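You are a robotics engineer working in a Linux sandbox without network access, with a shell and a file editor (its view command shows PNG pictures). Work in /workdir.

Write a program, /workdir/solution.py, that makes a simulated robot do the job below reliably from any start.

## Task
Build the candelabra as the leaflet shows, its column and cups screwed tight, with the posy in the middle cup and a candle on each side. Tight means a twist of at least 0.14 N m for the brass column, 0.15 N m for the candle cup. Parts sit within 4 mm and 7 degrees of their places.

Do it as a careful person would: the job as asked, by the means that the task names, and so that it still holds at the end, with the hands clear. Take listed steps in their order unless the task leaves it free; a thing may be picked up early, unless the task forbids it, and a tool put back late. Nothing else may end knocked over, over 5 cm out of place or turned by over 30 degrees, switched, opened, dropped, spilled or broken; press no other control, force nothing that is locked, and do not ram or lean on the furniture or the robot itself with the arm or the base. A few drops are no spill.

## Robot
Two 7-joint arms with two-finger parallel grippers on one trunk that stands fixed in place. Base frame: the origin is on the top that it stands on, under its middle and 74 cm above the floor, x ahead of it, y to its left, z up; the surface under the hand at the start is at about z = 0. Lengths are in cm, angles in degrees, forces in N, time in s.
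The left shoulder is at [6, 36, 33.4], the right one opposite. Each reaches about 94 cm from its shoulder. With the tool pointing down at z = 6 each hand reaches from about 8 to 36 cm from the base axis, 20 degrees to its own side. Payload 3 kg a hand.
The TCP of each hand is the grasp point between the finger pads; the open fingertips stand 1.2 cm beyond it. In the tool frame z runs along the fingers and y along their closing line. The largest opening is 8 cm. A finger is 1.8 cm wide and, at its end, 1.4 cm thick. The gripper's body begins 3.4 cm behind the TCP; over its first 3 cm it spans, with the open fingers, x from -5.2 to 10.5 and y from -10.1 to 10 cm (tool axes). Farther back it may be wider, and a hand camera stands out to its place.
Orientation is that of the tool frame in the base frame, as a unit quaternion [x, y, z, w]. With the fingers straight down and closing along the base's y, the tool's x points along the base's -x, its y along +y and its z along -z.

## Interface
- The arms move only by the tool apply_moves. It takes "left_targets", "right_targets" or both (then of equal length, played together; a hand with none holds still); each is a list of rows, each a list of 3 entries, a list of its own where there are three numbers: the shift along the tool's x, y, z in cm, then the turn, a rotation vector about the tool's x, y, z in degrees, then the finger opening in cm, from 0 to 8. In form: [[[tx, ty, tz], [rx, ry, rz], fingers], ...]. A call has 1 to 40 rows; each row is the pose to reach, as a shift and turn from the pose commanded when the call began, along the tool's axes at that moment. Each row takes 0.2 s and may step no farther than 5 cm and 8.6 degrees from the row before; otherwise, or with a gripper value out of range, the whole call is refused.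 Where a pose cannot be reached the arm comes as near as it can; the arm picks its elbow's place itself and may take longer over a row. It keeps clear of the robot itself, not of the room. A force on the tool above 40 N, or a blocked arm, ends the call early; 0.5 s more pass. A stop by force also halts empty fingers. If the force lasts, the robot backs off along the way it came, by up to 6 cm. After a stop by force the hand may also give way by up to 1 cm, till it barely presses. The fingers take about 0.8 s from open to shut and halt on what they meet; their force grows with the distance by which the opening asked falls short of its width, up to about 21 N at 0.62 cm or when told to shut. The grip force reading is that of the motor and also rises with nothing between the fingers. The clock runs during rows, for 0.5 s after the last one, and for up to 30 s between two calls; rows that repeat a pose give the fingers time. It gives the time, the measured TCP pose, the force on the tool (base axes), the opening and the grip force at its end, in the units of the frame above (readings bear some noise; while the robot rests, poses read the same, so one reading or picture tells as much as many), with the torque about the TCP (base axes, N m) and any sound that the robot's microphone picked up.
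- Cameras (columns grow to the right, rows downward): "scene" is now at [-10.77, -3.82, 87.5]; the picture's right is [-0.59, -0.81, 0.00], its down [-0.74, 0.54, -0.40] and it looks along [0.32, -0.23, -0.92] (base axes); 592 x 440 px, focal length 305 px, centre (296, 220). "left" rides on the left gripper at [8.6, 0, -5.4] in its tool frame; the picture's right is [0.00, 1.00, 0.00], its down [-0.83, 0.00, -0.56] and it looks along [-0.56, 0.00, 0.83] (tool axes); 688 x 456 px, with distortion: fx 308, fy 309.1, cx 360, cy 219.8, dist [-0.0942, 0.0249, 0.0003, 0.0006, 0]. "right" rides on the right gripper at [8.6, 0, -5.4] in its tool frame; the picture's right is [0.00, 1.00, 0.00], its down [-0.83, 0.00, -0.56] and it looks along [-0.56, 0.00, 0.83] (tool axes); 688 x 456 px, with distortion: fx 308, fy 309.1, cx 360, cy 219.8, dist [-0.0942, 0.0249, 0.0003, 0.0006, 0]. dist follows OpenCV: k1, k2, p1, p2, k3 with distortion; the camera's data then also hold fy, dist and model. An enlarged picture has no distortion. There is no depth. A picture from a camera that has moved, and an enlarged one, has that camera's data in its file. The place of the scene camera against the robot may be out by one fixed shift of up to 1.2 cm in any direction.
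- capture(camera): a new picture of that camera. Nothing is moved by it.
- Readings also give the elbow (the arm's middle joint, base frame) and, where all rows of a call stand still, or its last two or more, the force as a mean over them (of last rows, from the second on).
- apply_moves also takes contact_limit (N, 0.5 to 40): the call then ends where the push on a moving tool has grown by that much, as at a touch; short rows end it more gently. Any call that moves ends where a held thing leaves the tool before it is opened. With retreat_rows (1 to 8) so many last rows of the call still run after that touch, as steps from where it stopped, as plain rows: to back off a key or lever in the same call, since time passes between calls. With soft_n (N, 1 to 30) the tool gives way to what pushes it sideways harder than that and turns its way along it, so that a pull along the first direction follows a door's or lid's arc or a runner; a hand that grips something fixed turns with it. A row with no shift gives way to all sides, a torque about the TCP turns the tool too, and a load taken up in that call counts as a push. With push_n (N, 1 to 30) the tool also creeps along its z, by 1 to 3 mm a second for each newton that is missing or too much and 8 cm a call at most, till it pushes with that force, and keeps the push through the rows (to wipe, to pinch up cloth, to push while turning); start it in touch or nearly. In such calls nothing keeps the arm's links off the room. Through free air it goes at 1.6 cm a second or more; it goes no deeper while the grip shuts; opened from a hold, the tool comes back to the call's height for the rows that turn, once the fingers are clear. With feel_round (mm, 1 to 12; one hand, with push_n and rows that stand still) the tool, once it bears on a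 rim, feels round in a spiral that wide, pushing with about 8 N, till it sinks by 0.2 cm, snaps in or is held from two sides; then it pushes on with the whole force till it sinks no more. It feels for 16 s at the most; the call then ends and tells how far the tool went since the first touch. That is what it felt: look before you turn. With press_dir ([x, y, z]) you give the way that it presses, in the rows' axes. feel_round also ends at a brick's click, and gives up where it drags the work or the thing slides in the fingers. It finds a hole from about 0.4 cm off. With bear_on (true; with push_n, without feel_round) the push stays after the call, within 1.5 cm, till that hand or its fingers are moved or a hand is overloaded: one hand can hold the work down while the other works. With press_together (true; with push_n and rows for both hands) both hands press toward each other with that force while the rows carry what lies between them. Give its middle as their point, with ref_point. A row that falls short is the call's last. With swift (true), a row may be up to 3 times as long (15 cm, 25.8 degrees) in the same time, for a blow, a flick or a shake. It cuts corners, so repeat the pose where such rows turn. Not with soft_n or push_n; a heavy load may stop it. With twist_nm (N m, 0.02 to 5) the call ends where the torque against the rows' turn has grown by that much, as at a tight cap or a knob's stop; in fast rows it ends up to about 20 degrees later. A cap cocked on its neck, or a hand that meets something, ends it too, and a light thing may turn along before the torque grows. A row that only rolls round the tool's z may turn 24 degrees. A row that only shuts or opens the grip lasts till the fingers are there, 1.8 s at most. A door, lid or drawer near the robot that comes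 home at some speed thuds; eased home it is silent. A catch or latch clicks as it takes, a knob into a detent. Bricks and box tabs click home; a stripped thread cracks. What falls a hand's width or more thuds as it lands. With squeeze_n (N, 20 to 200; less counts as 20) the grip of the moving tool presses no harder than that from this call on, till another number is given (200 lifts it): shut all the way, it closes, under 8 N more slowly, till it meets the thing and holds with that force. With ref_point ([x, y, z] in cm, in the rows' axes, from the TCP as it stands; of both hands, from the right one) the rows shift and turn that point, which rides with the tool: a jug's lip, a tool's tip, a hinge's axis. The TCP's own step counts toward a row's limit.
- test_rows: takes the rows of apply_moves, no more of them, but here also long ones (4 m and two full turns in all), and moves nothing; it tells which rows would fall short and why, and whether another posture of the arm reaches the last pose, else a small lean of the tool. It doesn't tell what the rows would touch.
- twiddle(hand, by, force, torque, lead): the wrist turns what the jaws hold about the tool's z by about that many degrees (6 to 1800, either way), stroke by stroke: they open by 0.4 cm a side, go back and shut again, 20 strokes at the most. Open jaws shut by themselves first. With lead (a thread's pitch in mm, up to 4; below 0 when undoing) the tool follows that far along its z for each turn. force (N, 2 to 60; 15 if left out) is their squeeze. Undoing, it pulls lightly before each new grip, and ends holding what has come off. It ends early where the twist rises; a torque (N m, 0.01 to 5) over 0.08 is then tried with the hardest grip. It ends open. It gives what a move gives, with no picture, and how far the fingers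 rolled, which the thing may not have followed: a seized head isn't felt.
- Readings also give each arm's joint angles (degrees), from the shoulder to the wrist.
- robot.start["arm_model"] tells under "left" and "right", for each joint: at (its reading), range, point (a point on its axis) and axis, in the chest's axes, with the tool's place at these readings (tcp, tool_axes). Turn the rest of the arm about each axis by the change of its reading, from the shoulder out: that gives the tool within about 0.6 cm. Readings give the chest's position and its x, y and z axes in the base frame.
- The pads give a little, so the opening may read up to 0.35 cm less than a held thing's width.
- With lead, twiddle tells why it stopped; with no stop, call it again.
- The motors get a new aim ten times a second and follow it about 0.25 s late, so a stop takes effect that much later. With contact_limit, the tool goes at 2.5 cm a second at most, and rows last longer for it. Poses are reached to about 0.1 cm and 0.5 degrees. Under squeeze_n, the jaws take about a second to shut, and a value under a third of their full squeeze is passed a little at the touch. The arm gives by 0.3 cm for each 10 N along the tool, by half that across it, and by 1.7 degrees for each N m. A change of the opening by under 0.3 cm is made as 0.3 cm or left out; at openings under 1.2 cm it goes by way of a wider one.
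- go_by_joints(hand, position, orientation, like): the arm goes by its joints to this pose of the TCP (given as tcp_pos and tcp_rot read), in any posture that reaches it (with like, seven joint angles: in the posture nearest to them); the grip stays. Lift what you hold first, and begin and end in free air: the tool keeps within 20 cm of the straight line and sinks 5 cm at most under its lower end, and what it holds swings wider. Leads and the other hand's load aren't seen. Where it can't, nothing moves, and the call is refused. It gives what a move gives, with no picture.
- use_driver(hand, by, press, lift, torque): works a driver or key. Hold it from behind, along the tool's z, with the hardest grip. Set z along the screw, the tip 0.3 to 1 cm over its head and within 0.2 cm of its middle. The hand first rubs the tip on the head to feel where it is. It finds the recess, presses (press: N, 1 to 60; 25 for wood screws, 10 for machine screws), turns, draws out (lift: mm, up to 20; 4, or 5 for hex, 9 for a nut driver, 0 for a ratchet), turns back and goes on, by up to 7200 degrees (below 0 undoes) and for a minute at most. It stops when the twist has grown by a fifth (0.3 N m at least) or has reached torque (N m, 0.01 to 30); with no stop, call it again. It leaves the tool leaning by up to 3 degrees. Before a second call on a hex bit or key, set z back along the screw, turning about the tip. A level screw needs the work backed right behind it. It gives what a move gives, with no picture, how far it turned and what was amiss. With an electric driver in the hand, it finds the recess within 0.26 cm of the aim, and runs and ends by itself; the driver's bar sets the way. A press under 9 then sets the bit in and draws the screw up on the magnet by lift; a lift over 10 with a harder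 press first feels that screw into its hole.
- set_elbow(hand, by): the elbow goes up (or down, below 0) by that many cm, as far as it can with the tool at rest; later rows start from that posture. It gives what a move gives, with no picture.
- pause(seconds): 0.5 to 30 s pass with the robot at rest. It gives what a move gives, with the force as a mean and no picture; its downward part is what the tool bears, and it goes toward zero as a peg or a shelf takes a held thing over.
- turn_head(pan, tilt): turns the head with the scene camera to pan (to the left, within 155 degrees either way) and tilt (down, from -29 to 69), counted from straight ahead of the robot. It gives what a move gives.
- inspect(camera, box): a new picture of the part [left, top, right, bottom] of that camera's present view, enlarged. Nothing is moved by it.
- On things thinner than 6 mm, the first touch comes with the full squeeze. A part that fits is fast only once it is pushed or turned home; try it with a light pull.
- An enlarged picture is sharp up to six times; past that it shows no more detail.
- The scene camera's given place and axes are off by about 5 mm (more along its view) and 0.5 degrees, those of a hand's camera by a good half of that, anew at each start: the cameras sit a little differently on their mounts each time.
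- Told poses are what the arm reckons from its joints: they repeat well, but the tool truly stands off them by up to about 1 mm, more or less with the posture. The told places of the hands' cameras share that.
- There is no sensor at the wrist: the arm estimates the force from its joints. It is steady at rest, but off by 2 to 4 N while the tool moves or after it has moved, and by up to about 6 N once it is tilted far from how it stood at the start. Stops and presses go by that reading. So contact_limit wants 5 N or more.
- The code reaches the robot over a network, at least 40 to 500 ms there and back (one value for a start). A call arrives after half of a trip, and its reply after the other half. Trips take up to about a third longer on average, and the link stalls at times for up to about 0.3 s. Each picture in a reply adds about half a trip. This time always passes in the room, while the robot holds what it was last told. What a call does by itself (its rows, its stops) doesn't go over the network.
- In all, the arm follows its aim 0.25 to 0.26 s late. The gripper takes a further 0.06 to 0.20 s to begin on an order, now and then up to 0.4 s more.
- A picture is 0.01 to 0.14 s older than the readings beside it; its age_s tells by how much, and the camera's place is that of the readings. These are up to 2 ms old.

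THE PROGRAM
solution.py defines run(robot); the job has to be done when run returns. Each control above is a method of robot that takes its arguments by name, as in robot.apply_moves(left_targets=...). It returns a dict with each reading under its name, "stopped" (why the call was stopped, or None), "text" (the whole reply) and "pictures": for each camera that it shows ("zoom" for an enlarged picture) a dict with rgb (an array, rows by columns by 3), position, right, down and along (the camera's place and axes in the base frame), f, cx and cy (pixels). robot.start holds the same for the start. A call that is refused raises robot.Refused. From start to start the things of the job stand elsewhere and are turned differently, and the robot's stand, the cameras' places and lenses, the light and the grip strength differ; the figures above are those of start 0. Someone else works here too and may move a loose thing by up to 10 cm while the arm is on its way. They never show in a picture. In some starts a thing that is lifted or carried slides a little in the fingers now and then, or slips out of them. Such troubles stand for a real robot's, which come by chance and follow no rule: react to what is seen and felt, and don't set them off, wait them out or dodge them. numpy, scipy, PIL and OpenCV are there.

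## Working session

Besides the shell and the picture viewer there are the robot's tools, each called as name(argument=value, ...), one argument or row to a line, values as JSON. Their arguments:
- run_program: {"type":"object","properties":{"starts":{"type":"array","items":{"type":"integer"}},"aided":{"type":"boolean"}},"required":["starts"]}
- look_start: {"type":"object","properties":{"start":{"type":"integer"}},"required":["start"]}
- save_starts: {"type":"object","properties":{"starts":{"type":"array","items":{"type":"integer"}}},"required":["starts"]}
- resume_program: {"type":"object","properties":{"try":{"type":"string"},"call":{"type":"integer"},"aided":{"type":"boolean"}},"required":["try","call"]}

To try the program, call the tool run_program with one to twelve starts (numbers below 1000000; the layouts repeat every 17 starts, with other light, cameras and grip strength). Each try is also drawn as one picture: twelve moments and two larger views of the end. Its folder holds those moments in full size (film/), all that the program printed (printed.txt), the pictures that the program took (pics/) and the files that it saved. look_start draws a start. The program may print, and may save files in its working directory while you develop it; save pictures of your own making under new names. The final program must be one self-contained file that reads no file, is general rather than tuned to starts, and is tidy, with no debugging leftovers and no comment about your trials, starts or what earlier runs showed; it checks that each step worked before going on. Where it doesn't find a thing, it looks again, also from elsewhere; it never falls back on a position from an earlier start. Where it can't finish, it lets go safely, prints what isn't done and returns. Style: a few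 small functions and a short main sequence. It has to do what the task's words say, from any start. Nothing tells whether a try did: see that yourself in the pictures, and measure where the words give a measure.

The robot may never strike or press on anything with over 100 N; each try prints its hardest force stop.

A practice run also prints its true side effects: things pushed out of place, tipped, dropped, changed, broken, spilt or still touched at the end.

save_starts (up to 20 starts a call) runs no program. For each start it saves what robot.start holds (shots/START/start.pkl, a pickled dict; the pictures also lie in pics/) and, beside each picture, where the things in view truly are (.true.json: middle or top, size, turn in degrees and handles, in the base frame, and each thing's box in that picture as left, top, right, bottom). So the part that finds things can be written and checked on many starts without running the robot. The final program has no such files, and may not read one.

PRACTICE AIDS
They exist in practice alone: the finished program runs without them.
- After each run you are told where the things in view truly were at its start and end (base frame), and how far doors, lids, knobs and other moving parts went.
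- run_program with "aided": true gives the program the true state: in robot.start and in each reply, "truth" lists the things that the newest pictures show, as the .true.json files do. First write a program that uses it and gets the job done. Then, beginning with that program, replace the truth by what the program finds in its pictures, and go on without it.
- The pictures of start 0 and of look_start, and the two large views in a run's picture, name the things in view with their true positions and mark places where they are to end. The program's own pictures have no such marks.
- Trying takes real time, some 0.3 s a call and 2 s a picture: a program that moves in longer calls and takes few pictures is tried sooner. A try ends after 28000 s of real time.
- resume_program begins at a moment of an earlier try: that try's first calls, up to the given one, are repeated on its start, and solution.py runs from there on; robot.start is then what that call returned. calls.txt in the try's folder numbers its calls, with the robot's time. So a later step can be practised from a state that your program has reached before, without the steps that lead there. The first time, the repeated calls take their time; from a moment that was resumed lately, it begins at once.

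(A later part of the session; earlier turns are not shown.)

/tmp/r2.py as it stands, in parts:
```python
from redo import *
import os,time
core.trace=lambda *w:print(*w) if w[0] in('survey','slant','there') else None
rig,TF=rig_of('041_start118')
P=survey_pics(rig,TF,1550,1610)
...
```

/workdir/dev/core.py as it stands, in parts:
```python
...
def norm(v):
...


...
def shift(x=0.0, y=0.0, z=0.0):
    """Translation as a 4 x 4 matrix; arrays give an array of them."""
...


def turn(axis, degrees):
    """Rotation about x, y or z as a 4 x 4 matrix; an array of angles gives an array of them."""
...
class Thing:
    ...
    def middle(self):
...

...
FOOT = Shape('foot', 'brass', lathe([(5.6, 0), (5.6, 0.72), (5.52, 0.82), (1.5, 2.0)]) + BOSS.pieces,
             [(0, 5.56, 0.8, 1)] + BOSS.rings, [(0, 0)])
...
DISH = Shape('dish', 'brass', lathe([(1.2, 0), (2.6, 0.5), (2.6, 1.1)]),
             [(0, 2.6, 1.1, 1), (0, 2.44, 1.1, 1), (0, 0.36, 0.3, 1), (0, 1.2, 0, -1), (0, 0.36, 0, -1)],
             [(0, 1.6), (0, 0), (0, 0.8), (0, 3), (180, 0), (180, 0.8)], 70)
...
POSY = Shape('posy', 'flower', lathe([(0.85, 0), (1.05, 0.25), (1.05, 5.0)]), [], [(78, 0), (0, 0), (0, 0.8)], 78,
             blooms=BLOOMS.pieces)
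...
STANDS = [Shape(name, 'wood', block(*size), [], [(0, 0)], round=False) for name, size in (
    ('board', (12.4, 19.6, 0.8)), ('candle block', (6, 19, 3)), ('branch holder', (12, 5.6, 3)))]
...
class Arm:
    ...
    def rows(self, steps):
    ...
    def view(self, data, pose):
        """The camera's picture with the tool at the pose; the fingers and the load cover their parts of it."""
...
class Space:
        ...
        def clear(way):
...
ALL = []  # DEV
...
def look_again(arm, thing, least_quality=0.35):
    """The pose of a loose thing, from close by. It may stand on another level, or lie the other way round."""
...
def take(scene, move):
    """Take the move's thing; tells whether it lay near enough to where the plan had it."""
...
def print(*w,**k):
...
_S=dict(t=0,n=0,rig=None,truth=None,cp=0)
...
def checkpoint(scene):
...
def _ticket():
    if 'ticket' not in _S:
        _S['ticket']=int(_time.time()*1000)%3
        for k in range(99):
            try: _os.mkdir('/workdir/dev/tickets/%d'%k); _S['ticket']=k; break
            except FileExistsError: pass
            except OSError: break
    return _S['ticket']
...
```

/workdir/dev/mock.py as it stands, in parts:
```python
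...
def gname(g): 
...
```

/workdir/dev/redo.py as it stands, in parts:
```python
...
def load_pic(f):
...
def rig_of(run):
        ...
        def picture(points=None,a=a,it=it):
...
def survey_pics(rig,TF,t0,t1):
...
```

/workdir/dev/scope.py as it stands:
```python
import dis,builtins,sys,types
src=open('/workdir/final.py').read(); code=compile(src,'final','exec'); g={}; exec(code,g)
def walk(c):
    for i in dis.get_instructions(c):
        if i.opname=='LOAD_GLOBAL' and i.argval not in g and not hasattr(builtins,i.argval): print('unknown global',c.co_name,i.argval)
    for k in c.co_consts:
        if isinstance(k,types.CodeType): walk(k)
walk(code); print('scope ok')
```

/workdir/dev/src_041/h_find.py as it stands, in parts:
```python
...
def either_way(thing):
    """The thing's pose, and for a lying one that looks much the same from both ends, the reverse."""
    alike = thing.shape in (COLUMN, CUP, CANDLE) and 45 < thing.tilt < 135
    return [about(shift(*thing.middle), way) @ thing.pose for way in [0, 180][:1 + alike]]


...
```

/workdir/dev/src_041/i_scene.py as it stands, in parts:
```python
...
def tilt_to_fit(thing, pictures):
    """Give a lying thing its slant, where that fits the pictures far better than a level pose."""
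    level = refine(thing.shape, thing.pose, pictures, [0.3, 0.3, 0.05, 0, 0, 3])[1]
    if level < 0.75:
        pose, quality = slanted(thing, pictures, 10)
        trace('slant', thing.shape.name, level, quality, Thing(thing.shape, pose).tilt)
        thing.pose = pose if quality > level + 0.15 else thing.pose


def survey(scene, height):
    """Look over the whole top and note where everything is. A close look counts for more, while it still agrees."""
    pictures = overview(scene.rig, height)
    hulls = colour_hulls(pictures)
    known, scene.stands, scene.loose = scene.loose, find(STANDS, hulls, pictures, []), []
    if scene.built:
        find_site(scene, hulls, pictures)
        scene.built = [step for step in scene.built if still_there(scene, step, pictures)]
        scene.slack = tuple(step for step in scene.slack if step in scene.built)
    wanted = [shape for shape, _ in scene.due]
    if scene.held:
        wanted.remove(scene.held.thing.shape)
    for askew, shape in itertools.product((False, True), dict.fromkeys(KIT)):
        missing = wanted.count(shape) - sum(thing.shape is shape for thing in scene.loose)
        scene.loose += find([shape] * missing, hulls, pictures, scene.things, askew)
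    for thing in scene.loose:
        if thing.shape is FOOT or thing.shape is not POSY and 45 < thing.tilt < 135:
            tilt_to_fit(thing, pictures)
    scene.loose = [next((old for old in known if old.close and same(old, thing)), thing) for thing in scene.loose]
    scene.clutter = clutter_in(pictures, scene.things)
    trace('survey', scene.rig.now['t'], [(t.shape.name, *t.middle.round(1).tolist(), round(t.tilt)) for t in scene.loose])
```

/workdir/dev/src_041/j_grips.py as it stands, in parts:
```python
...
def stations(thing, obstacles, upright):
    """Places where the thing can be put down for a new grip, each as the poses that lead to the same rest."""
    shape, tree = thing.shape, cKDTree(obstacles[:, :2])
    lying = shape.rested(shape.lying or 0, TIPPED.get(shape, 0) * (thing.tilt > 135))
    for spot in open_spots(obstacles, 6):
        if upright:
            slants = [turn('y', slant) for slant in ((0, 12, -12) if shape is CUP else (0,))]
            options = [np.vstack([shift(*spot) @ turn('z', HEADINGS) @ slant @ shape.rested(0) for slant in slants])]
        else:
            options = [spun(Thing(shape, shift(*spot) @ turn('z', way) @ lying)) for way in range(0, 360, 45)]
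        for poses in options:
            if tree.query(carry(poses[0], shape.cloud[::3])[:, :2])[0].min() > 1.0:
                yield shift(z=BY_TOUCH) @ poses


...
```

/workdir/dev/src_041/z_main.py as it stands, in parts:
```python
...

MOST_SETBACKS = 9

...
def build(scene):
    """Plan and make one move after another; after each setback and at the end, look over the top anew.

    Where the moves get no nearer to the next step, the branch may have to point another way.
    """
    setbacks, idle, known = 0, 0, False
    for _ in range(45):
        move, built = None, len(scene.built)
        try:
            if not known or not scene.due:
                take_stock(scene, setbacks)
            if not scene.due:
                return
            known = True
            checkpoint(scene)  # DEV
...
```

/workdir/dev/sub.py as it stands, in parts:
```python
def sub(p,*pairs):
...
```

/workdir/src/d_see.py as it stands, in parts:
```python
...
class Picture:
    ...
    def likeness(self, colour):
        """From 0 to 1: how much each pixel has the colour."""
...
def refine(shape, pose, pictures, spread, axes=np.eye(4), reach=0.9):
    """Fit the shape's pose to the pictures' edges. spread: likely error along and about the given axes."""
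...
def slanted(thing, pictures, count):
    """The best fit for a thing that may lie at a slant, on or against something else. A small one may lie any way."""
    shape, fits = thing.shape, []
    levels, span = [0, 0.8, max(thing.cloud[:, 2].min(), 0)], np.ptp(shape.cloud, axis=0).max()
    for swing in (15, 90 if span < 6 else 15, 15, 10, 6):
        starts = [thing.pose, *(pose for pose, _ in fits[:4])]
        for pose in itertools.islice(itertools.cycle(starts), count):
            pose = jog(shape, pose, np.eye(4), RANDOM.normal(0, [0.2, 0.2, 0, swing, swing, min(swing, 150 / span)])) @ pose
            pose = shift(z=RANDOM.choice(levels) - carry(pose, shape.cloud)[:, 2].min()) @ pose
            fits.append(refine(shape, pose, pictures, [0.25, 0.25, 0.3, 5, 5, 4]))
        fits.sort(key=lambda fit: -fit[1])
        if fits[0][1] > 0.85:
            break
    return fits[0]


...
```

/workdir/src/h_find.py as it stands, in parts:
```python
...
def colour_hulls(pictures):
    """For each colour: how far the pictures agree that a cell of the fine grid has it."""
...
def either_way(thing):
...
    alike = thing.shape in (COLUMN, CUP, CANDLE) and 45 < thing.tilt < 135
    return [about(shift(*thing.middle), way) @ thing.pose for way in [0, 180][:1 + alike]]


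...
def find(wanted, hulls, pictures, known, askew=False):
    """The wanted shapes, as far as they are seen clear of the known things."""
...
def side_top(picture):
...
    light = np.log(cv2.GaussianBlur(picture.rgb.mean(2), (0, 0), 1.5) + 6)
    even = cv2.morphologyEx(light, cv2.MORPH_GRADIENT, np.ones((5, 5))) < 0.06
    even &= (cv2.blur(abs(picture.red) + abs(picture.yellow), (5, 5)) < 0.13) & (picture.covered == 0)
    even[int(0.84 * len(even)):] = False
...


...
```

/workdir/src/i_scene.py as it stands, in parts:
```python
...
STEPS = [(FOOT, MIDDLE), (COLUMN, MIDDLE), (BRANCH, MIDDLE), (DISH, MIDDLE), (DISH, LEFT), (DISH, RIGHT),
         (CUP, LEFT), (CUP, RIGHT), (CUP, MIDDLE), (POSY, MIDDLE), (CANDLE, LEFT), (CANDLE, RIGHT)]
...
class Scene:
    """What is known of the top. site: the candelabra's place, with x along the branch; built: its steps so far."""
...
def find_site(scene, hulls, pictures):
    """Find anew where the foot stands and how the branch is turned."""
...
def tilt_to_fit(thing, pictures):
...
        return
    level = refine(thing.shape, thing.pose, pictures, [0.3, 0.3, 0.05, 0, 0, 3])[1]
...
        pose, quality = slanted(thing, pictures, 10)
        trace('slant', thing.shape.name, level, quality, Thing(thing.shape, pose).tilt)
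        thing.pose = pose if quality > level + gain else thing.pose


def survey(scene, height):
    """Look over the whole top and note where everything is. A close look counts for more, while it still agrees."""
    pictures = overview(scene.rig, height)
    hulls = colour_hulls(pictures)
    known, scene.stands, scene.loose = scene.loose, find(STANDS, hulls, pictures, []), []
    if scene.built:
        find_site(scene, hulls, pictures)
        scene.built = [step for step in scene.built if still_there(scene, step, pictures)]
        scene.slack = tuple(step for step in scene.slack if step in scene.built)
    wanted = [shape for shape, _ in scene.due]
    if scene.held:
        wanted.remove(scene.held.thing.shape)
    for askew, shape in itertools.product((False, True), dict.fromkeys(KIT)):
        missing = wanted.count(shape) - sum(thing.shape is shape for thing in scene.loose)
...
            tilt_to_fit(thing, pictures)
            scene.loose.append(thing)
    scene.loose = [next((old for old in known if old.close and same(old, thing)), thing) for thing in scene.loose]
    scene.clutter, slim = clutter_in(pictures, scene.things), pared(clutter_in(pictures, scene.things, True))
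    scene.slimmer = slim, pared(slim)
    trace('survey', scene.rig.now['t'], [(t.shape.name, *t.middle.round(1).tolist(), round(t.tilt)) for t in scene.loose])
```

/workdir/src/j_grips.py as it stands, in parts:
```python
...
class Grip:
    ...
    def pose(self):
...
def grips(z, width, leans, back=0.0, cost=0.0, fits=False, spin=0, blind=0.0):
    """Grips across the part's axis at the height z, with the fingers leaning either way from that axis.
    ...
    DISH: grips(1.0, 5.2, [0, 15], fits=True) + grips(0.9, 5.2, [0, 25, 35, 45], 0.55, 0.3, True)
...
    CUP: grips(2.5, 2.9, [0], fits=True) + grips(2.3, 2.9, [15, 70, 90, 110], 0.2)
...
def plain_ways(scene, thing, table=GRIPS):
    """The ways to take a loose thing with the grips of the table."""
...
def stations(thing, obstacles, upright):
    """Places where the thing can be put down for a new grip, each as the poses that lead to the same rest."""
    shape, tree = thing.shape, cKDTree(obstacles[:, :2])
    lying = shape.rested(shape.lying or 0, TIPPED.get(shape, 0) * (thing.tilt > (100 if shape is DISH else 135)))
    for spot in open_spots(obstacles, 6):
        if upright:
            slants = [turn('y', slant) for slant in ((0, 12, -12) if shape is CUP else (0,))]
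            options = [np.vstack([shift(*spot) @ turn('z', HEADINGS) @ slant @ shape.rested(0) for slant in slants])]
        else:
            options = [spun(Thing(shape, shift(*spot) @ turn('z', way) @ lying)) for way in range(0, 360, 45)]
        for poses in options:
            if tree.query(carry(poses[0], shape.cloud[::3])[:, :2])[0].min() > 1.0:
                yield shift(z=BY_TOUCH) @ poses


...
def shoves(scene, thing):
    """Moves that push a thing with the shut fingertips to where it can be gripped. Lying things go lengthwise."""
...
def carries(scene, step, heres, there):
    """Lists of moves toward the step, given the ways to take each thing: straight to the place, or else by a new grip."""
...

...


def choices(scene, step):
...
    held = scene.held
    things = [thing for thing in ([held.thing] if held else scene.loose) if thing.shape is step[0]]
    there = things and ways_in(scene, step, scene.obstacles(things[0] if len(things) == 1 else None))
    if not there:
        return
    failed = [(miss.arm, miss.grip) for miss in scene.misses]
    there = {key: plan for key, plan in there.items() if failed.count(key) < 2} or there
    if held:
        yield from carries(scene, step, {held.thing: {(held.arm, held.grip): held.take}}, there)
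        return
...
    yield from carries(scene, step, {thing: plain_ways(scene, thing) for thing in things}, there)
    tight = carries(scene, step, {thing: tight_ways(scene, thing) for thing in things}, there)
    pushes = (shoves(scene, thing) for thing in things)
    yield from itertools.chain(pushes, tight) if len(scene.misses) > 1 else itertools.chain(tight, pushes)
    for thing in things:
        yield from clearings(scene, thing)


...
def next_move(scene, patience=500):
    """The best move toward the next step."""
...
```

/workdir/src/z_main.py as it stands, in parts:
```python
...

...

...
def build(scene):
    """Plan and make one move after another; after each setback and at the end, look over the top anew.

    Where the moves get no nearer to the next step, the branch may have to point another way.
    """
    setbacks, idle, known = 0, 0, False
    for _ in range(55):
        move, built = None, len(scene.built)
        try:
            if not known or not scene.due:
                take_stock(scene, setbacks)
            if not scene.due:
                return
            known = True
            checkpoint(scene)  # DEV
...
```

```bash
cd /workdir; cat > /tmp/e.py <<'E'
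import sys; sys.path.insert(0,'/workdir/dev')
from sub import *
sub('h_find.py',
('''    """The pixels that show a wide, even, grey surface. The hand itself fills the foot of the picture."""
''','''    """The pixels that show a wide, even, grey surface or its seam with the work top. The hand fills the lowest rows."""
'''),
('''    return cv2.dilate(cv2.morphologyEx(even.astype(np.uint8), cv2.MORPH_OPEN, np.ones((27, 27))), np.ones((17, 17)))
''','''    reach = np.ones((15, 15))
    grey = cv2.dilate(cv2.morphologyEx(even.astype(np.uint8), cv2.MORPH_OPEN, np.ones((27, 27))), reach)
    return np.maximum(grey, cv2.dilate(grey, reach) * cv2.dilate(picture.likeness('table'), reach))
'''),
('''    """The thing's pose, and for a lying one that looks much the same from both ends, the reverse."""
''','''    """The thing's pose, and for a lying or leaning one that looks much the same from both ends, the reverse."""
    if thing.shape is DISH and 20 < thing.tilt < 160:
        return [thing.pose, thing.pose @ shift(z=1.6) @ turn('x', 180)]
'''))
sub('d_see.py',
('''    shape, fits = thing.shape, []
    levels, span''','''    shape, fits = thing.shape, []
    levels, span'''))
sub('i_scene.py',
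('''    """Give a lying thing its slant, where that fits the pictures far better than a level pose."""
    level = refine(thing.shape, thing.pose, pictures, [0.3, 0.3, 0.05, 0, 0, 3])[1]
    if level < 0.75:
''','''    """Give a thing that may lean its slant, where that fits the pictures far better than a level pose."""
    if thing.shape is POSY or thing.shape not in (FOOT, DISH) and not 45 < thing.tilt < 135:
        return
    level = refine(thing.shape, thing.pose, pictures, [0.3, 0.3, 0.05, 0, 0, 3])[1]
    poor, gain = (0.82, 0.08) if thing.shape is DISH else (0.75, 0.15)
    if level < poor:
'''),
('quality > level + 0.15 else','quality > level + gain else'),
('''        scene.loose += find([shape] * missing, hulls, pictures, scene.things, askew)
    for thing in scene.loose:
        if thing.shape is FOOT or thing.shape is not POSY and 45 < thing.tilt < 135:
            tilt_to_fit(thing, pictures)
''','''        for thing in find([shape] * missing, hulls, pictures, scene.things, askew):
            tilt_to_fit(thing, pictures)
            scene.loose.append(thing)
'''))
sub('j_grips.py',
('''    + grips(-0.45, 5.2, [150]),''','''    + grips(0.6, 5.2, [105]) + grips(-0.45, 5.2, [150]),'''),
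('''TIPPED.get(shape, 0) * (thing.tilt > 135))''','''TIPPED.get(shape, 0) * (thing.tilt > (100 if shape is DISH else 135)))'''),
('''def choices(scene, step):
    """Lists of moves toward the step, the plainest first. A thing that can't be gripped is pushed, or else freed."""
''','''def baffling(scene, thing):
    """Whether the thing has twice not been made out from close by."""
    return sum(not miss.thing.close and norm(miss.thing.middle - thing.middle) < 3 for miss in scene.misses) > 1


def choices(scene, step):
    """Lists of moves toward the step, the plainest first. What can't be made out or gripped is pushed, or else freed."""
'''),
('''    yield from carries(scene, step, {thing: plain_ways(scene, thing) for thing in things}, there)
''','''    yield from (shoves(scene, thing) for thing in things if baffling(scene, thing))
    yield from carries(scene, step, {thing: plain_ways(scene, thing) for thing in things}, there)
'''))
sub('z_main.py',('MOST_SETBACKS = 9','MOST_SETBACKS = 12'),('range(45)','range(55)'))
E
python3 /tmp/e.py; ./build; git -C /workdir status 2>/dev/null | head -1
cat > /tmp/r3.py <<'E'
from redo import *
import os,time
core.trace=lambda *w:print(*w) if w[0] in('survey','slant') else None
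rig,TF=rig_of('041_start111')
P=survey_pics(rig,TF,670,735); print(len(P))
core.overview=lambda rig,h:P
h=colour_hulls(P); f=find([FOOT],h,P,[]); print(f[0].middle)
sc=Scene(rig,None,[],[],STEPS[:5],shift(*f[0].middle[:2]))
find_site(sc,h,P)
survey(sc,50)
core._S['t']=1; os.chdir('/tmp'); checkpoint(sc); os.rename('/tmp/state_00001.0.pkl','/workdir/runs/041_start111/state_00730.0.pkl')
d=[t for t in sc.loose if t.shape is DISH][0]
def show(sc):
    t=time.time()
    try: m=next_move(sc); print('MOVE',sc.paring,m.thing.shape.name,m.arm.name,m.grip and gname(m.grip),m.step and 'fit',m.take.poses[0][:3,3].round(1),time.time()-t,flush=True); return m
    except Failed as e: print(e)
m=show(sc)
p0=d.pose
for t,f in TF:
    if t>740 and 'zoom' in f:
        j,T=load_pic(f); a=rig.arms[int(t>900 and t<1150 or t>1400)]
        rig.now[a.name+'_finger_gap']=6.4; p=a.view(j,T); a.picture=lambda pts=None:p
        core.trace=lambda *w:print('   q %.2f share %.2f'%w[4:6]) if w[0]=='look' else None
        try: pose=look_again(a,d); T=Thing(DISH,pose); print(t,T.middle.round(1),round(T.tilt),pose[:3,2].round(2),flush=True)
        except Failed as e: print(t,e)
d.pose=p0@shift(z=1.6)@turn('x',180); show(sc)
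d.pose=p0; sc.misses=(m,m); show(sc)
d.pose=shift(31.4,23.6,1.65); show(sc)
E
(./py /tmp/r2.py > /tmp/o2.txt 2>&1 &); ./py /tmp/r3.py; cat /tmp/o2.txt; P=runs/041_start111/pics; python3 dev/mont.py 3 500 $P/492_zoom.png $P/540_zoom.png $P/589_zoom.png $P/640_zoom.png $P/687_zoom.png $P/783_zoom.png
```

```text
10
[24.75 14.56  1.75]
slant dish 0.7505030181086519 0.877373417721519 48.596885148587894
slant cup 0.5869120654396728 0.7359223300970874 68.97346181100377
survey 0.0 [('dish', 31.7, 23.6, 2.8, 49), ('cup', 15.9, 23.5, 1.4, 90), ('cup', 36.4, 23.4, 2.5, 0), ('cup', 29.9, 23.7, 2.3, 90), ('candle', 24.8, -15.2, 7.1, 0), ('candle', 18.0, -16.3, 7.1, 0), ('posy', 26.1, -29.6, 1.9, 78)]
MOVE 0 dish left (lean 12 z1.7) None [32.6 23.4  3.4] 15.73774766921997
   q 0.36 share 0.93
765.4 [31.9 23.7  2.8] 49 [ 0.74 -0.11  0.66]
   q 0.63 share 0.85
872.9 [32.  23.5  3.1] 131 [-0.75  0.08 -0.66]
   q 0.57 share 0.75
983.1 [31.8 23.3  3.8] 131 [-0.75  0.05 -0.66]
   q 0.42 share 0.93
1094.3 [31.7 23.7  2.9] 49 [ 0.74 -0.1   0.66]
   q 0.51 share 0.56
1202.3 [31.2 24.4  3.9] 131 [-0.74  0.13 -0.66]
   q 0.36 share 0.89
1304.8 [32.7 23.6  3.1] 131 [-0.73  0.18 -0.66]
   q 0.74 share 0.91
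1409.8 [32.  23.6  3.1] 133 [-0.73  0.07 -0.68]
MOVE 0 dish left (lean 143 z-0.9) None [32.9 23.8  4.3] 11.58015775680542
MOVE 0 dish right (lean 11 z1.7) None [32.4 23.4  3.5] 15.411636590957642
MOVE 0 dish right (lean -15 z1.0) fit [31.4 23.6  2.6] 5.2039878368377686
there posy 0.0 0.42 0.9633126995487353
there candle -8.8 0.9320754716981132 0.8322270950364159
survey 0.0 [('candle', 25.3, -51.6, 1.0, 90)]
15.107324838638306
 4  .  .  .  .  .  .  .  .  .  .  .  .  .  .  .  .  .  .  .  .  .  .  .  .  .  .  .  .  .  .  .  .  .  .  .  .
 6  .  .  .  .  .  .  .  .  .  .  .  .  .  .  .  .  .  .  .  .  .  .  .  .  .  .  .  .  .  .  .  .  .  .  .  .
 8  .  .  .  .  .  .  .  .  .  .  .  .  .  .  .  .  .  .  .  .  .  .  .  .  .  .  .  .  .  .  .  .  .  .  .  .
10  .  .  .  .  .  .  .  .  .  .  .  .  .  .  .  .  .  .  .  .  .  .  .  .  .  .  .  .  .  .  .  .  .  .  .  .
12 10 10 10  .  .  .  .  .  .  .  1  4  6  7  9  .  .  .  .  .  .  .  .  .  .  .  .  .  .  .  .  .  .  .  .  .
14 19 19 19 19 19 19 19 19  .  .  .  2  9 13 13  .  .  .  .  .  .  .  .  .  .  .  .  .  .  .  .  .  .  .  .  .
16 19 19 19 19 19 19 19 19  .  .  .  2  3 12 19  .  .  .  .  .  .  .  .  .  .  .  .  .  .  .  .  .  .  .  .  .
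18 19 19 19 19 19 19 19 19  .  .  .  2  3 12 16 16  .  .  .  .  .  .  .  .  .  .  .  .  .  .  .  .  .  .  .  .
20 19 19 19 19 19 19 19 19 19  2  2  2  3 12 16 19  .  .  .  .  .  .  .  .  .  .  .  .  .  .  .  .  .  .  .  .
22 19 19 19 19 19 19 19 19  3  3  3  4  5 14 18 19  .  .  .  .  .  .  .  .  .  .  .  .  .  .  .  .  .  .  .  .
24 19 19 19 19 19 19 19 19  1  1  1  2 10 14 17 16  .  .  .  .  .  .  .  .  .  .  .  .  .  .  .  .  .  .  .  .
26 19 19 19 18 18 18 18 18  1  1  1  2 10 13 15  .  .  .  .  .  .  .  .  .  .  .  .  .  .  .  .  .  .  .  .  .
28 12 12 12 12 12 12 13 13 13 13 15 18 19 19 19  .  .  .  .  .  .  .  .  .  .  .  .  .  .  .  .  .  .  .  .  .
30  6  6  6  7  7  7  7  7 10 12 15 18 19 19 19  .  .  .  .  .  .  .  .  .  .  .  .  .  .  .  .  .  .  .  .  .
32  1  1  2  2  4  4  5  7 10 12 19 19 19 19 19  .  .  .  .  .  .  .  .  .  .  .  .  .  .  .  .  .  .  .  .  .
34  .  .  .  . 19  .  .  .  .  .  . 19 19 19 19 19 19  .  .  .  .  .  .  .  .  .  .  .  .  .  .  .  .  .  .  .
36  .  .  .  .  .  .  .  .  .  .  .  .  .  .  .  .  .  .  .  .  .  .  .  .  .  .  .  .  .  .  .  .  .  .  .  .
38  .  .  .  .  .  .  .  .  .  .  .  .  .  .  .  .  .  .  .  .  .  .  .  .  .  .  .  .  .  .  .  .  .  .  .  .
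40  .  .  .  .  .  .  .  .  .  .  .  .  .  .  .  .  .  .  .  .  .  .  .  .  .  .  .  .  .  .  .  .  .  .  .  .
42  .  .  .  .  .  .  .  .  .  .  .  .  .  .  .  .  .  .  .  .  .  .  .  .  .  .  .  .  .  .  .  .  .  .  .  .
44  3  3  3  3  3  3  3  3  3  3  3  1  1  1  1  1  1  1  1  1  1  1  1  1  1  1  .  .  .  .  .  .  .  .  .  .
46  7  7  7  7  7  7  7  7  7  7  7  5  5  5  5  5  5  5  5  5  5  5  5  5  5  2  .  .  .  .  .  .  .  .  .  .
48 11 11 11 11 11 11 11 11 11 11 11  9  9  9  9  9  9  9  9  9  9  9  9  9  7  2  .  .  .  .  . 16  .  .  . 16
   80 79 78 77 76 75 74 73 72 71 70 69 68 67 66 65 64 63 62 61 60 59 58 57 56 55 54 53 52 51 50 49 48 47 46 45
1 right (lean -75 z7.6) (candle, 8.8) 26.15303874015808
```

View /tmp/m.png

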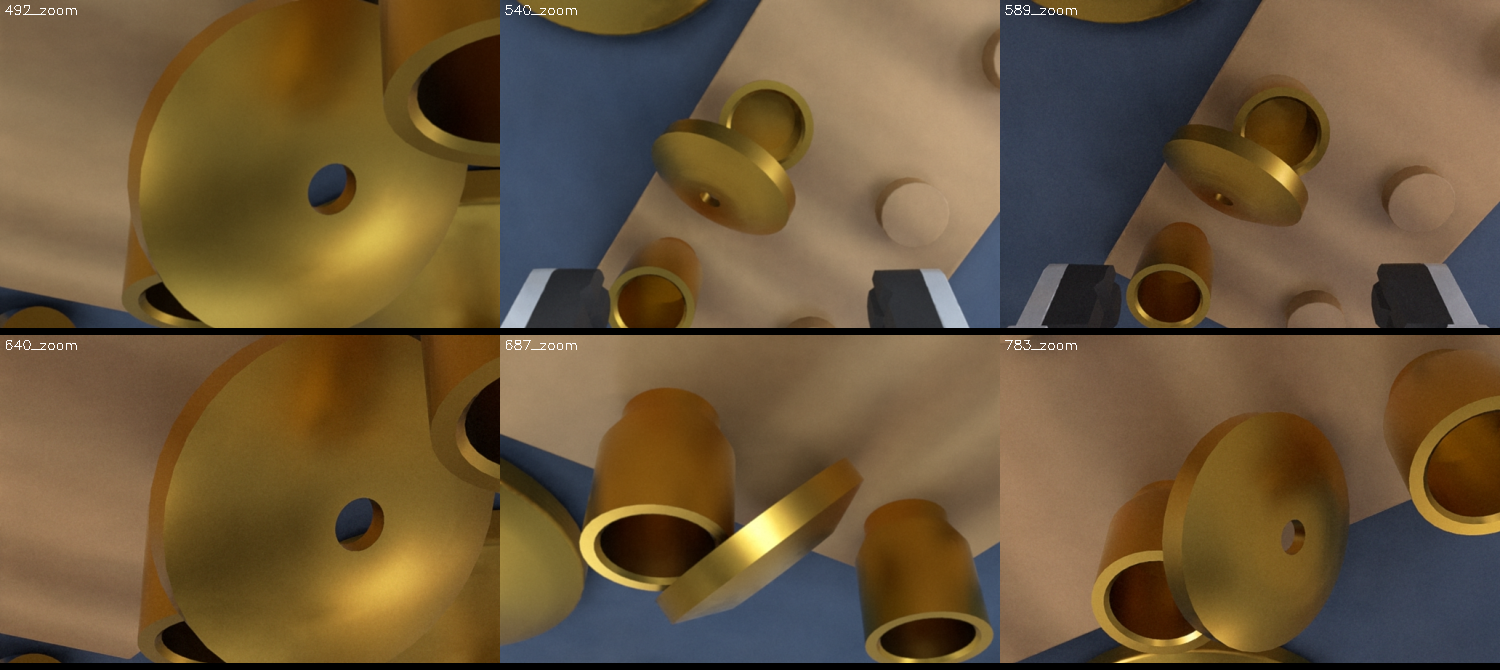

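```bash
cd /workdir; cat > /tmp/e.py <<'E'
import sys; sys.path.insert(0,'/workdir/dev')
from sub import *
sub('j_grips.py',
('''    """Whether the thing has twice not been made out from close by."""
    return sum(not miss.thing.close and norm(miss.thing.middle - thing.middle) < 3 for miss in scene.misses) > 1
''','''    """Whether the thing has not been made out from close by, twice since a push was last tried."""
    return sum(not miss.thing.close and norm(miss.thing.middle - thing.middle) < 3 for miss in scene.misses) % 3 == 2
'''))
E
python3 /tmp/e.py; ./build; cat > /tmp/r4.py <<'E'
from redo import *
import sys,time
for run in sys.argv[1:]:
    core.trace=lambda *w:print(run,*w,flush=True) if w[0] in('survey','slant') else None
    rig,TF=rig_of('041_start'+run)
    t1=float(open(f'/workdir/runs/041_start{run}/printed.txt').readline().split()[0])
    P=survey_pics(rig,[x for x in TF[6:]],0,t1)
    core.overview=lambda rig,h:P
    survey(Scene(rig),50)
E
(timeout 110 ./py /tmp/r4.py 112 113 114 115 > /tmp/o4.txt 2>&1 &) ; timeout 110 ./py /tmp/r4.py 116 117 119 120; sleep 2; cat /tmp/o4.txt; for r in runs/041_start*; do echo $r $(stat -c %y $r/solution.py | cut -c12-19) $(stat -c %y $(ls -tr $r/pics/*|head -1) | cut -c12-19) $(stat -c %y $r/calls.txt | cut -c12-19); done
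```

```text
116 slant dish 0.6817288801571709 0.8407601572739187 10.46852089267879
116 survey 0.0 [('foot', 16.7, 12.6, 1.9, 0), ('branch', 36.9, 2.2, 4.5, 0), ('dish', 21.7, 34.5, 2.2, 0), ('dish', 28.7, 34.9, 2.1, 0), ('dish', 28.8, 35.0, 2.0, 10), ('column', 1.8, 22.9, 1.4, 92), ('cup', 28.7, 14.3, 1.7, 0), ('cup', 37.0, 19.4, 1.7, 0), ('cup', 31.3, 22.3, 1.5, 90), ('candle', 29.9, -16.3, 7.1, 0), ('candle', 36.8, -16.6, 7.1, 0), ('posy', 22.3, -4.5, 1.9, 78)]
117 slant dish 0.8149748020158387 0.8333333333333334 10.587708131925728
117 survey 0.0 [('foot', 11.0, 9.1, 1.8, 0), ('branch', 17.9, -5.0, 3.6, 0), ('dish', 29.7, 32.3, 2.1, 0), ('dish', 22.7, 32.9, 2.2, 0), ('dish', 36.7, 31.7, 2.1, 0), ('column', 14.1, 18.7, 1.4, 92), ('cup', 36.3, 25.2, 2.5, 0), ('cup', 27.8, 9.1, 1.7, 0), ('cup', 22.3, 26.4, 2.5, 0), ('candle', 26.2, -15.5, 7.1, 0), ('candle', 32.9, -14.7, 7.1, 0), ('posy', 8.1, -21.4, 1.9, 78)]
112 survey 0.0 [('foot', 23.6, 6.7, 1.8, 0), ('branch', 36.2, 5.8, 4.5, 0), ('dish', 32.8, 30.0, 2.2, 0), ('dish', 25.7, 30.1, 2.2, 0), ('dish', 39.8, 29.8, 2.2, 0), ('column', 10.8, -6.5, 1.4, 92), ('cup', 9.6, 22.9, 1.7, 0), ('cup', 39.5, 23.2, 2.5, 0), ('cup', 31.2, 23.0, 2.5, 0), ('candle', 30.9, -14.9, 7.1, 0), ('candle', 37.7, -14.6, 7.1, 0), ('posy', 9.0, 4.7, 1.9, 78)]
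113 survey 0.0 [('foot', 15.2, 1.6, 1.7, 0), ('branch', 35.9, -1.0, 4.4, 0), ('dish', 28.4, 35.0, 2.1, 0), ('dish', 21.7, 36.9, 2.1, 0), ('dish', 35.2, 33.0, 2.1, 0), ('column', 12.9, 14.8, 1.4, 92), ('cup', 19.8, 30.4, 2.5, 0), ('cup', 34.9, 26.0, 2.5, 0), ('cup', 25.7, 27.7, 2.5, 0), ('candle', 25.6, -17.3, 7.1, 0), ('candle', 32.2, -18.9, 7.1, 0), ('posy', 11.9, -16.6, 1.9, 78)]
114 survey 0.0 [('foot', 22.0, -3.1, 1.7, 0), ('branch', 40.9, -11.9, 3.5, 0), ('dish', 30.8, 26.9, 2.1, 0), ('dish', 23.7, 26.5, 2.1, 0), ('dish', 37.9, 27.4, 2.2, 0), ('column', 11.3, 10.9, 1.4, 92), ('cup', 28.2, 8.0, 1.7, 0), ('cup', 38.1, 20.5, 2.5, 0), ('cup', 24.1, 19.6, 2.5, 0), ('candle', 19.7, -19.1, 7.1, 0), ('candle', 26.4, -20.5, 7.1, 0), ('posy', 21.3, -36.1, 1.9, 78)]
runs/041_start111 00:08:48 00:00:00 00:00:00
runs/041_start112 00:09:31 00:00:00 00:00:00
runs/041_start113 00:08:36 00:00:00 00:00:00
runs/041_start114 00:07:52 00:00:00 00:00:00
runs/041_start115 00:09:03 00:00:00 00:00:00
runs/041_start116 00:07:52 00:00:00 00:00:00
runs/041_start117 00:08:53 00:00:00 00:00:00
runs/041_start118 00:07:52 00:00:00 00:00:00
runs/041_start119 00:07:49 00:00:00 00:00:00
runs/041_start120 00:09:48 00:00:00 00:00:00
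```

```bash
cd /workdir; for r in 113 114 115; do echo == $r; head -9 runs/041_start$r/printed.txt; done; sed -n 1,3p runs/041_start114/calls.txt; python3 dev/strip.py; python3 dev/scope.py; wc -l final.py; awk 'length>125' final.py | wc -l; diff final.py dev/final_041.py | grep -c '^[<>]'; grep -n "DEV\|trace\|checkpoint" final.py
```

```text
== 113
73 s: fitting the foot with the right hand
129 s: moving the column with the right hand
Setback: the column slipped from the fingers
231 s: moving the column with the left hand
Setback: the column slipped from the fingers
340 s: moving the column with the right hand
399 s: fitting the column with the right hand
569 s: fitting the branch with the right hand
599 s: fitting the dish with the left hand
== 114
72 s: moving the column with the right hand
150 s: moving the column with the right hand
Setback: the column slipped from the fingers
245 s: moving the column with the left hand
312 s: fitting the column with the left hand
535 s: fitting the branch with the left hand
570 s: fitting the dish with the left hand
614 s: fitting the dish with the left hand
654 s: fitting the dish with the right hand
== 115
77 s: moving the column with the right hand
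Setback: the column slipped from the fingers
209 s: moving the column with the right hand
268 s: fitting the column with the left hand
474 s: moving the branch with the left hand
506 s: fitting the branch with the right hand
562 s: fitting the dish with the left hand
621 s: fitting the dish with the left hand
661 s: fitting the dish with the right hand
1 1.8 s apply_moves
2 2.0 s capture
3 2.3 s inspect
unknown: []
unused: []
2247 lines; longest 124 ; DEV/trace left: 0
scope ok
2246 final.py
0
70
```

```bash
cd /workdir; cat > /tmp/r5.py <<'E'
from redo import *
run='116'
core.trace=lambda *w:print(run,*w,flush=True) if w[0] in('survey','slant') else None
rig,TF=rig_of('041_start'+run)
t1=float(open(f'/workdir/runs/041_start{run}/printed.txt').readline().split()[0])
P=survey_pics(rig,[x for x in TF[6:]],0,t1); print(len(P),t1)
h=colour_hulls(P); st=find(STANDS,h,P,[]); print([(t.shape.name,t.middle.round(1)) for t in st])
ALL.clear(); d=find([DISH]*3,h,P,st); print([(t.middle.round(1).tolist(),round(t.tilt),round(t.merit,2),t in d) for t in ALL])
E
(timeout 60 ./py /tmp/r5.py > /tmp/o5.txt 2>&1 &); grep -c Setback runs/041_start116/printed.txt; cat runs/041_start116/printed.txt | head -14; for r in "113 129 185" "113 231 290" "114 150 200" "115 77 165"; do set -- $r; echo == $r; awk -v a=$2 -v b=$3 '$2>a && $2<b {printf "%s:%s ", $2, substr($4,1,5)}' runs/041_start$1/calls.txt; echo; done; sleep 14; cat /tmp/o5.txt
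```

```text
1
66 s: fitting the foot with the right hand
129 s: moving the column with the right hand
Setback: the column could not be gripped
230 s: moving the column with the left hand
296 s: fitting the column with the right hand
486 s: fitting the branch with the right hand
515 s: fitting the dish with the right hand
552 s: fitting the dish with the left hand
596 s: fitting the dish with the right hand
660 s: fitting the cup with the right hand
826 s: moving the cup with the right hand
859 s: fitting the cup with the right hand
1012 s: moving the cup with the left hand
1059 s: moving the cup with the left hand
== 113 129 185
135.6:go_by 137.5:go_by 139.4:go_by 142.2:go_by 144.6:go_by 145.9:go_by 147.3:apply 147.6:inspe 149.5:apply 152.6:apply 153.8:apply 155.0:apply 156.9:go_by 158.8:go_by 160.8:go_by 163.3:go_by 164.3:apply 165.7:apply 168.4:go_by 171.0:go_by 172.8:go_by 174.8:go_by 176.7:go_by 177.7:apply 180.4:go_by 182.9:go_by 
== 113 231 290
231.4:go_by 231.7:captu 257.7:go_by 259.8:go_by 262.8:go_by 264.8:go_by 266.5:apply 266.8:inspe 268.4:apply 271.6:apply 273.4:apply 274.4:apply 276.4:go_by 277.4:apply 278.8:apply 280.8:go_by 282.6:go_by 284.7:go_by 286.1:go_by 287.8:apply 
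== 114 150 200
158.2:go_by 160.1:go_by 162.0:go_by 163.2:go_by 164.1:apply 164.3:inspe 165.9:apply 169.2:apply 170.3:apply 171.2:apply 173.1:go_by 174.9:go_by 176.7:go_by 178.6:go_by 179.5:apply 180.8:apply 182.2:go_by 184.1:go_by 185.9:go_by 187.9:go_by 188.8:apply 190.8:go_by 192.6:go_by 194.4:go_by 197.0:go_by 199.5:go_by 
== 115 77 165
108.8:go_by 110.7:go_by 112.6:go_by 115.2:go_by 117.5:go_by 119.8:go_by 121.2:go_by 122.5:apply 122.8:inspe 124.6:apply 127.7:apply 129.2:apply 130.4:apply 132.4:go_by 134.2:go_by 136.1:go_by 141.8:go_by 142.7:apply 144.1:apply 146.7:go_by 149.0:go_by 151.4:go_by 153.4:go_by 155.4:go_by 157.4:go_by 158.4:apply 161.0:go_by 163.5:go_by 
9 66.0
[('candle block', array([ 30. , -16.2,   1.5])), ('board', array([28.9, 32.1,  0.3])), ('branch holder', array([36.9,  2.2,  1.5]))]
[([21.7, 34.5, 2.2], 0, np.float64(0.86), True), ([28.7, 34.9, 2.1], 0, np.float64(0.83), True), ([28.7, 35.6, 1.4], 0, np.float64(0.76), False), ([21.5, 35.0, 1.4], 0, np.float64(0.72), False), ([28.8, 35.7, 1.4], 180, np.float64(0.63), False), ([28.5, 35.9, 0.6], 0, np.float64(0.63), True), ([16.1, 15.7, 0.5], 0, np.float64(0.61), False), ([21.8, 33.6, 3.5], 0, np.float64(0.61), False), ([17.0, 9.4, 0.6], 0, np.float64(0.57), False), ([28.6, 34.2, 3.5], 0, np.float64(0.56), False), ([19.2, 10.7, 0.5], 0, np.float64(0.54), False), ([37.9, 3.2, 3.5], 0, np.float64(0.34), False)]
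```

```bash
cd /workdir; cp final.py solution.py; cp final.py dev/final_042.py; rm -rf dev/src_042; cp -r src dev/src_042; ./py -c "import importlib.util as u;s=u.spec_from_file_location('s','/workdir/solution.py');m=u.module_from_spec(s);import sys;sys.modules['s']=m;s.loader.exec_module(m);print(m.run)"; pkill -f /tmp/r4.py
```

```text
<function run at 0x7ffbc02f63e0>
```

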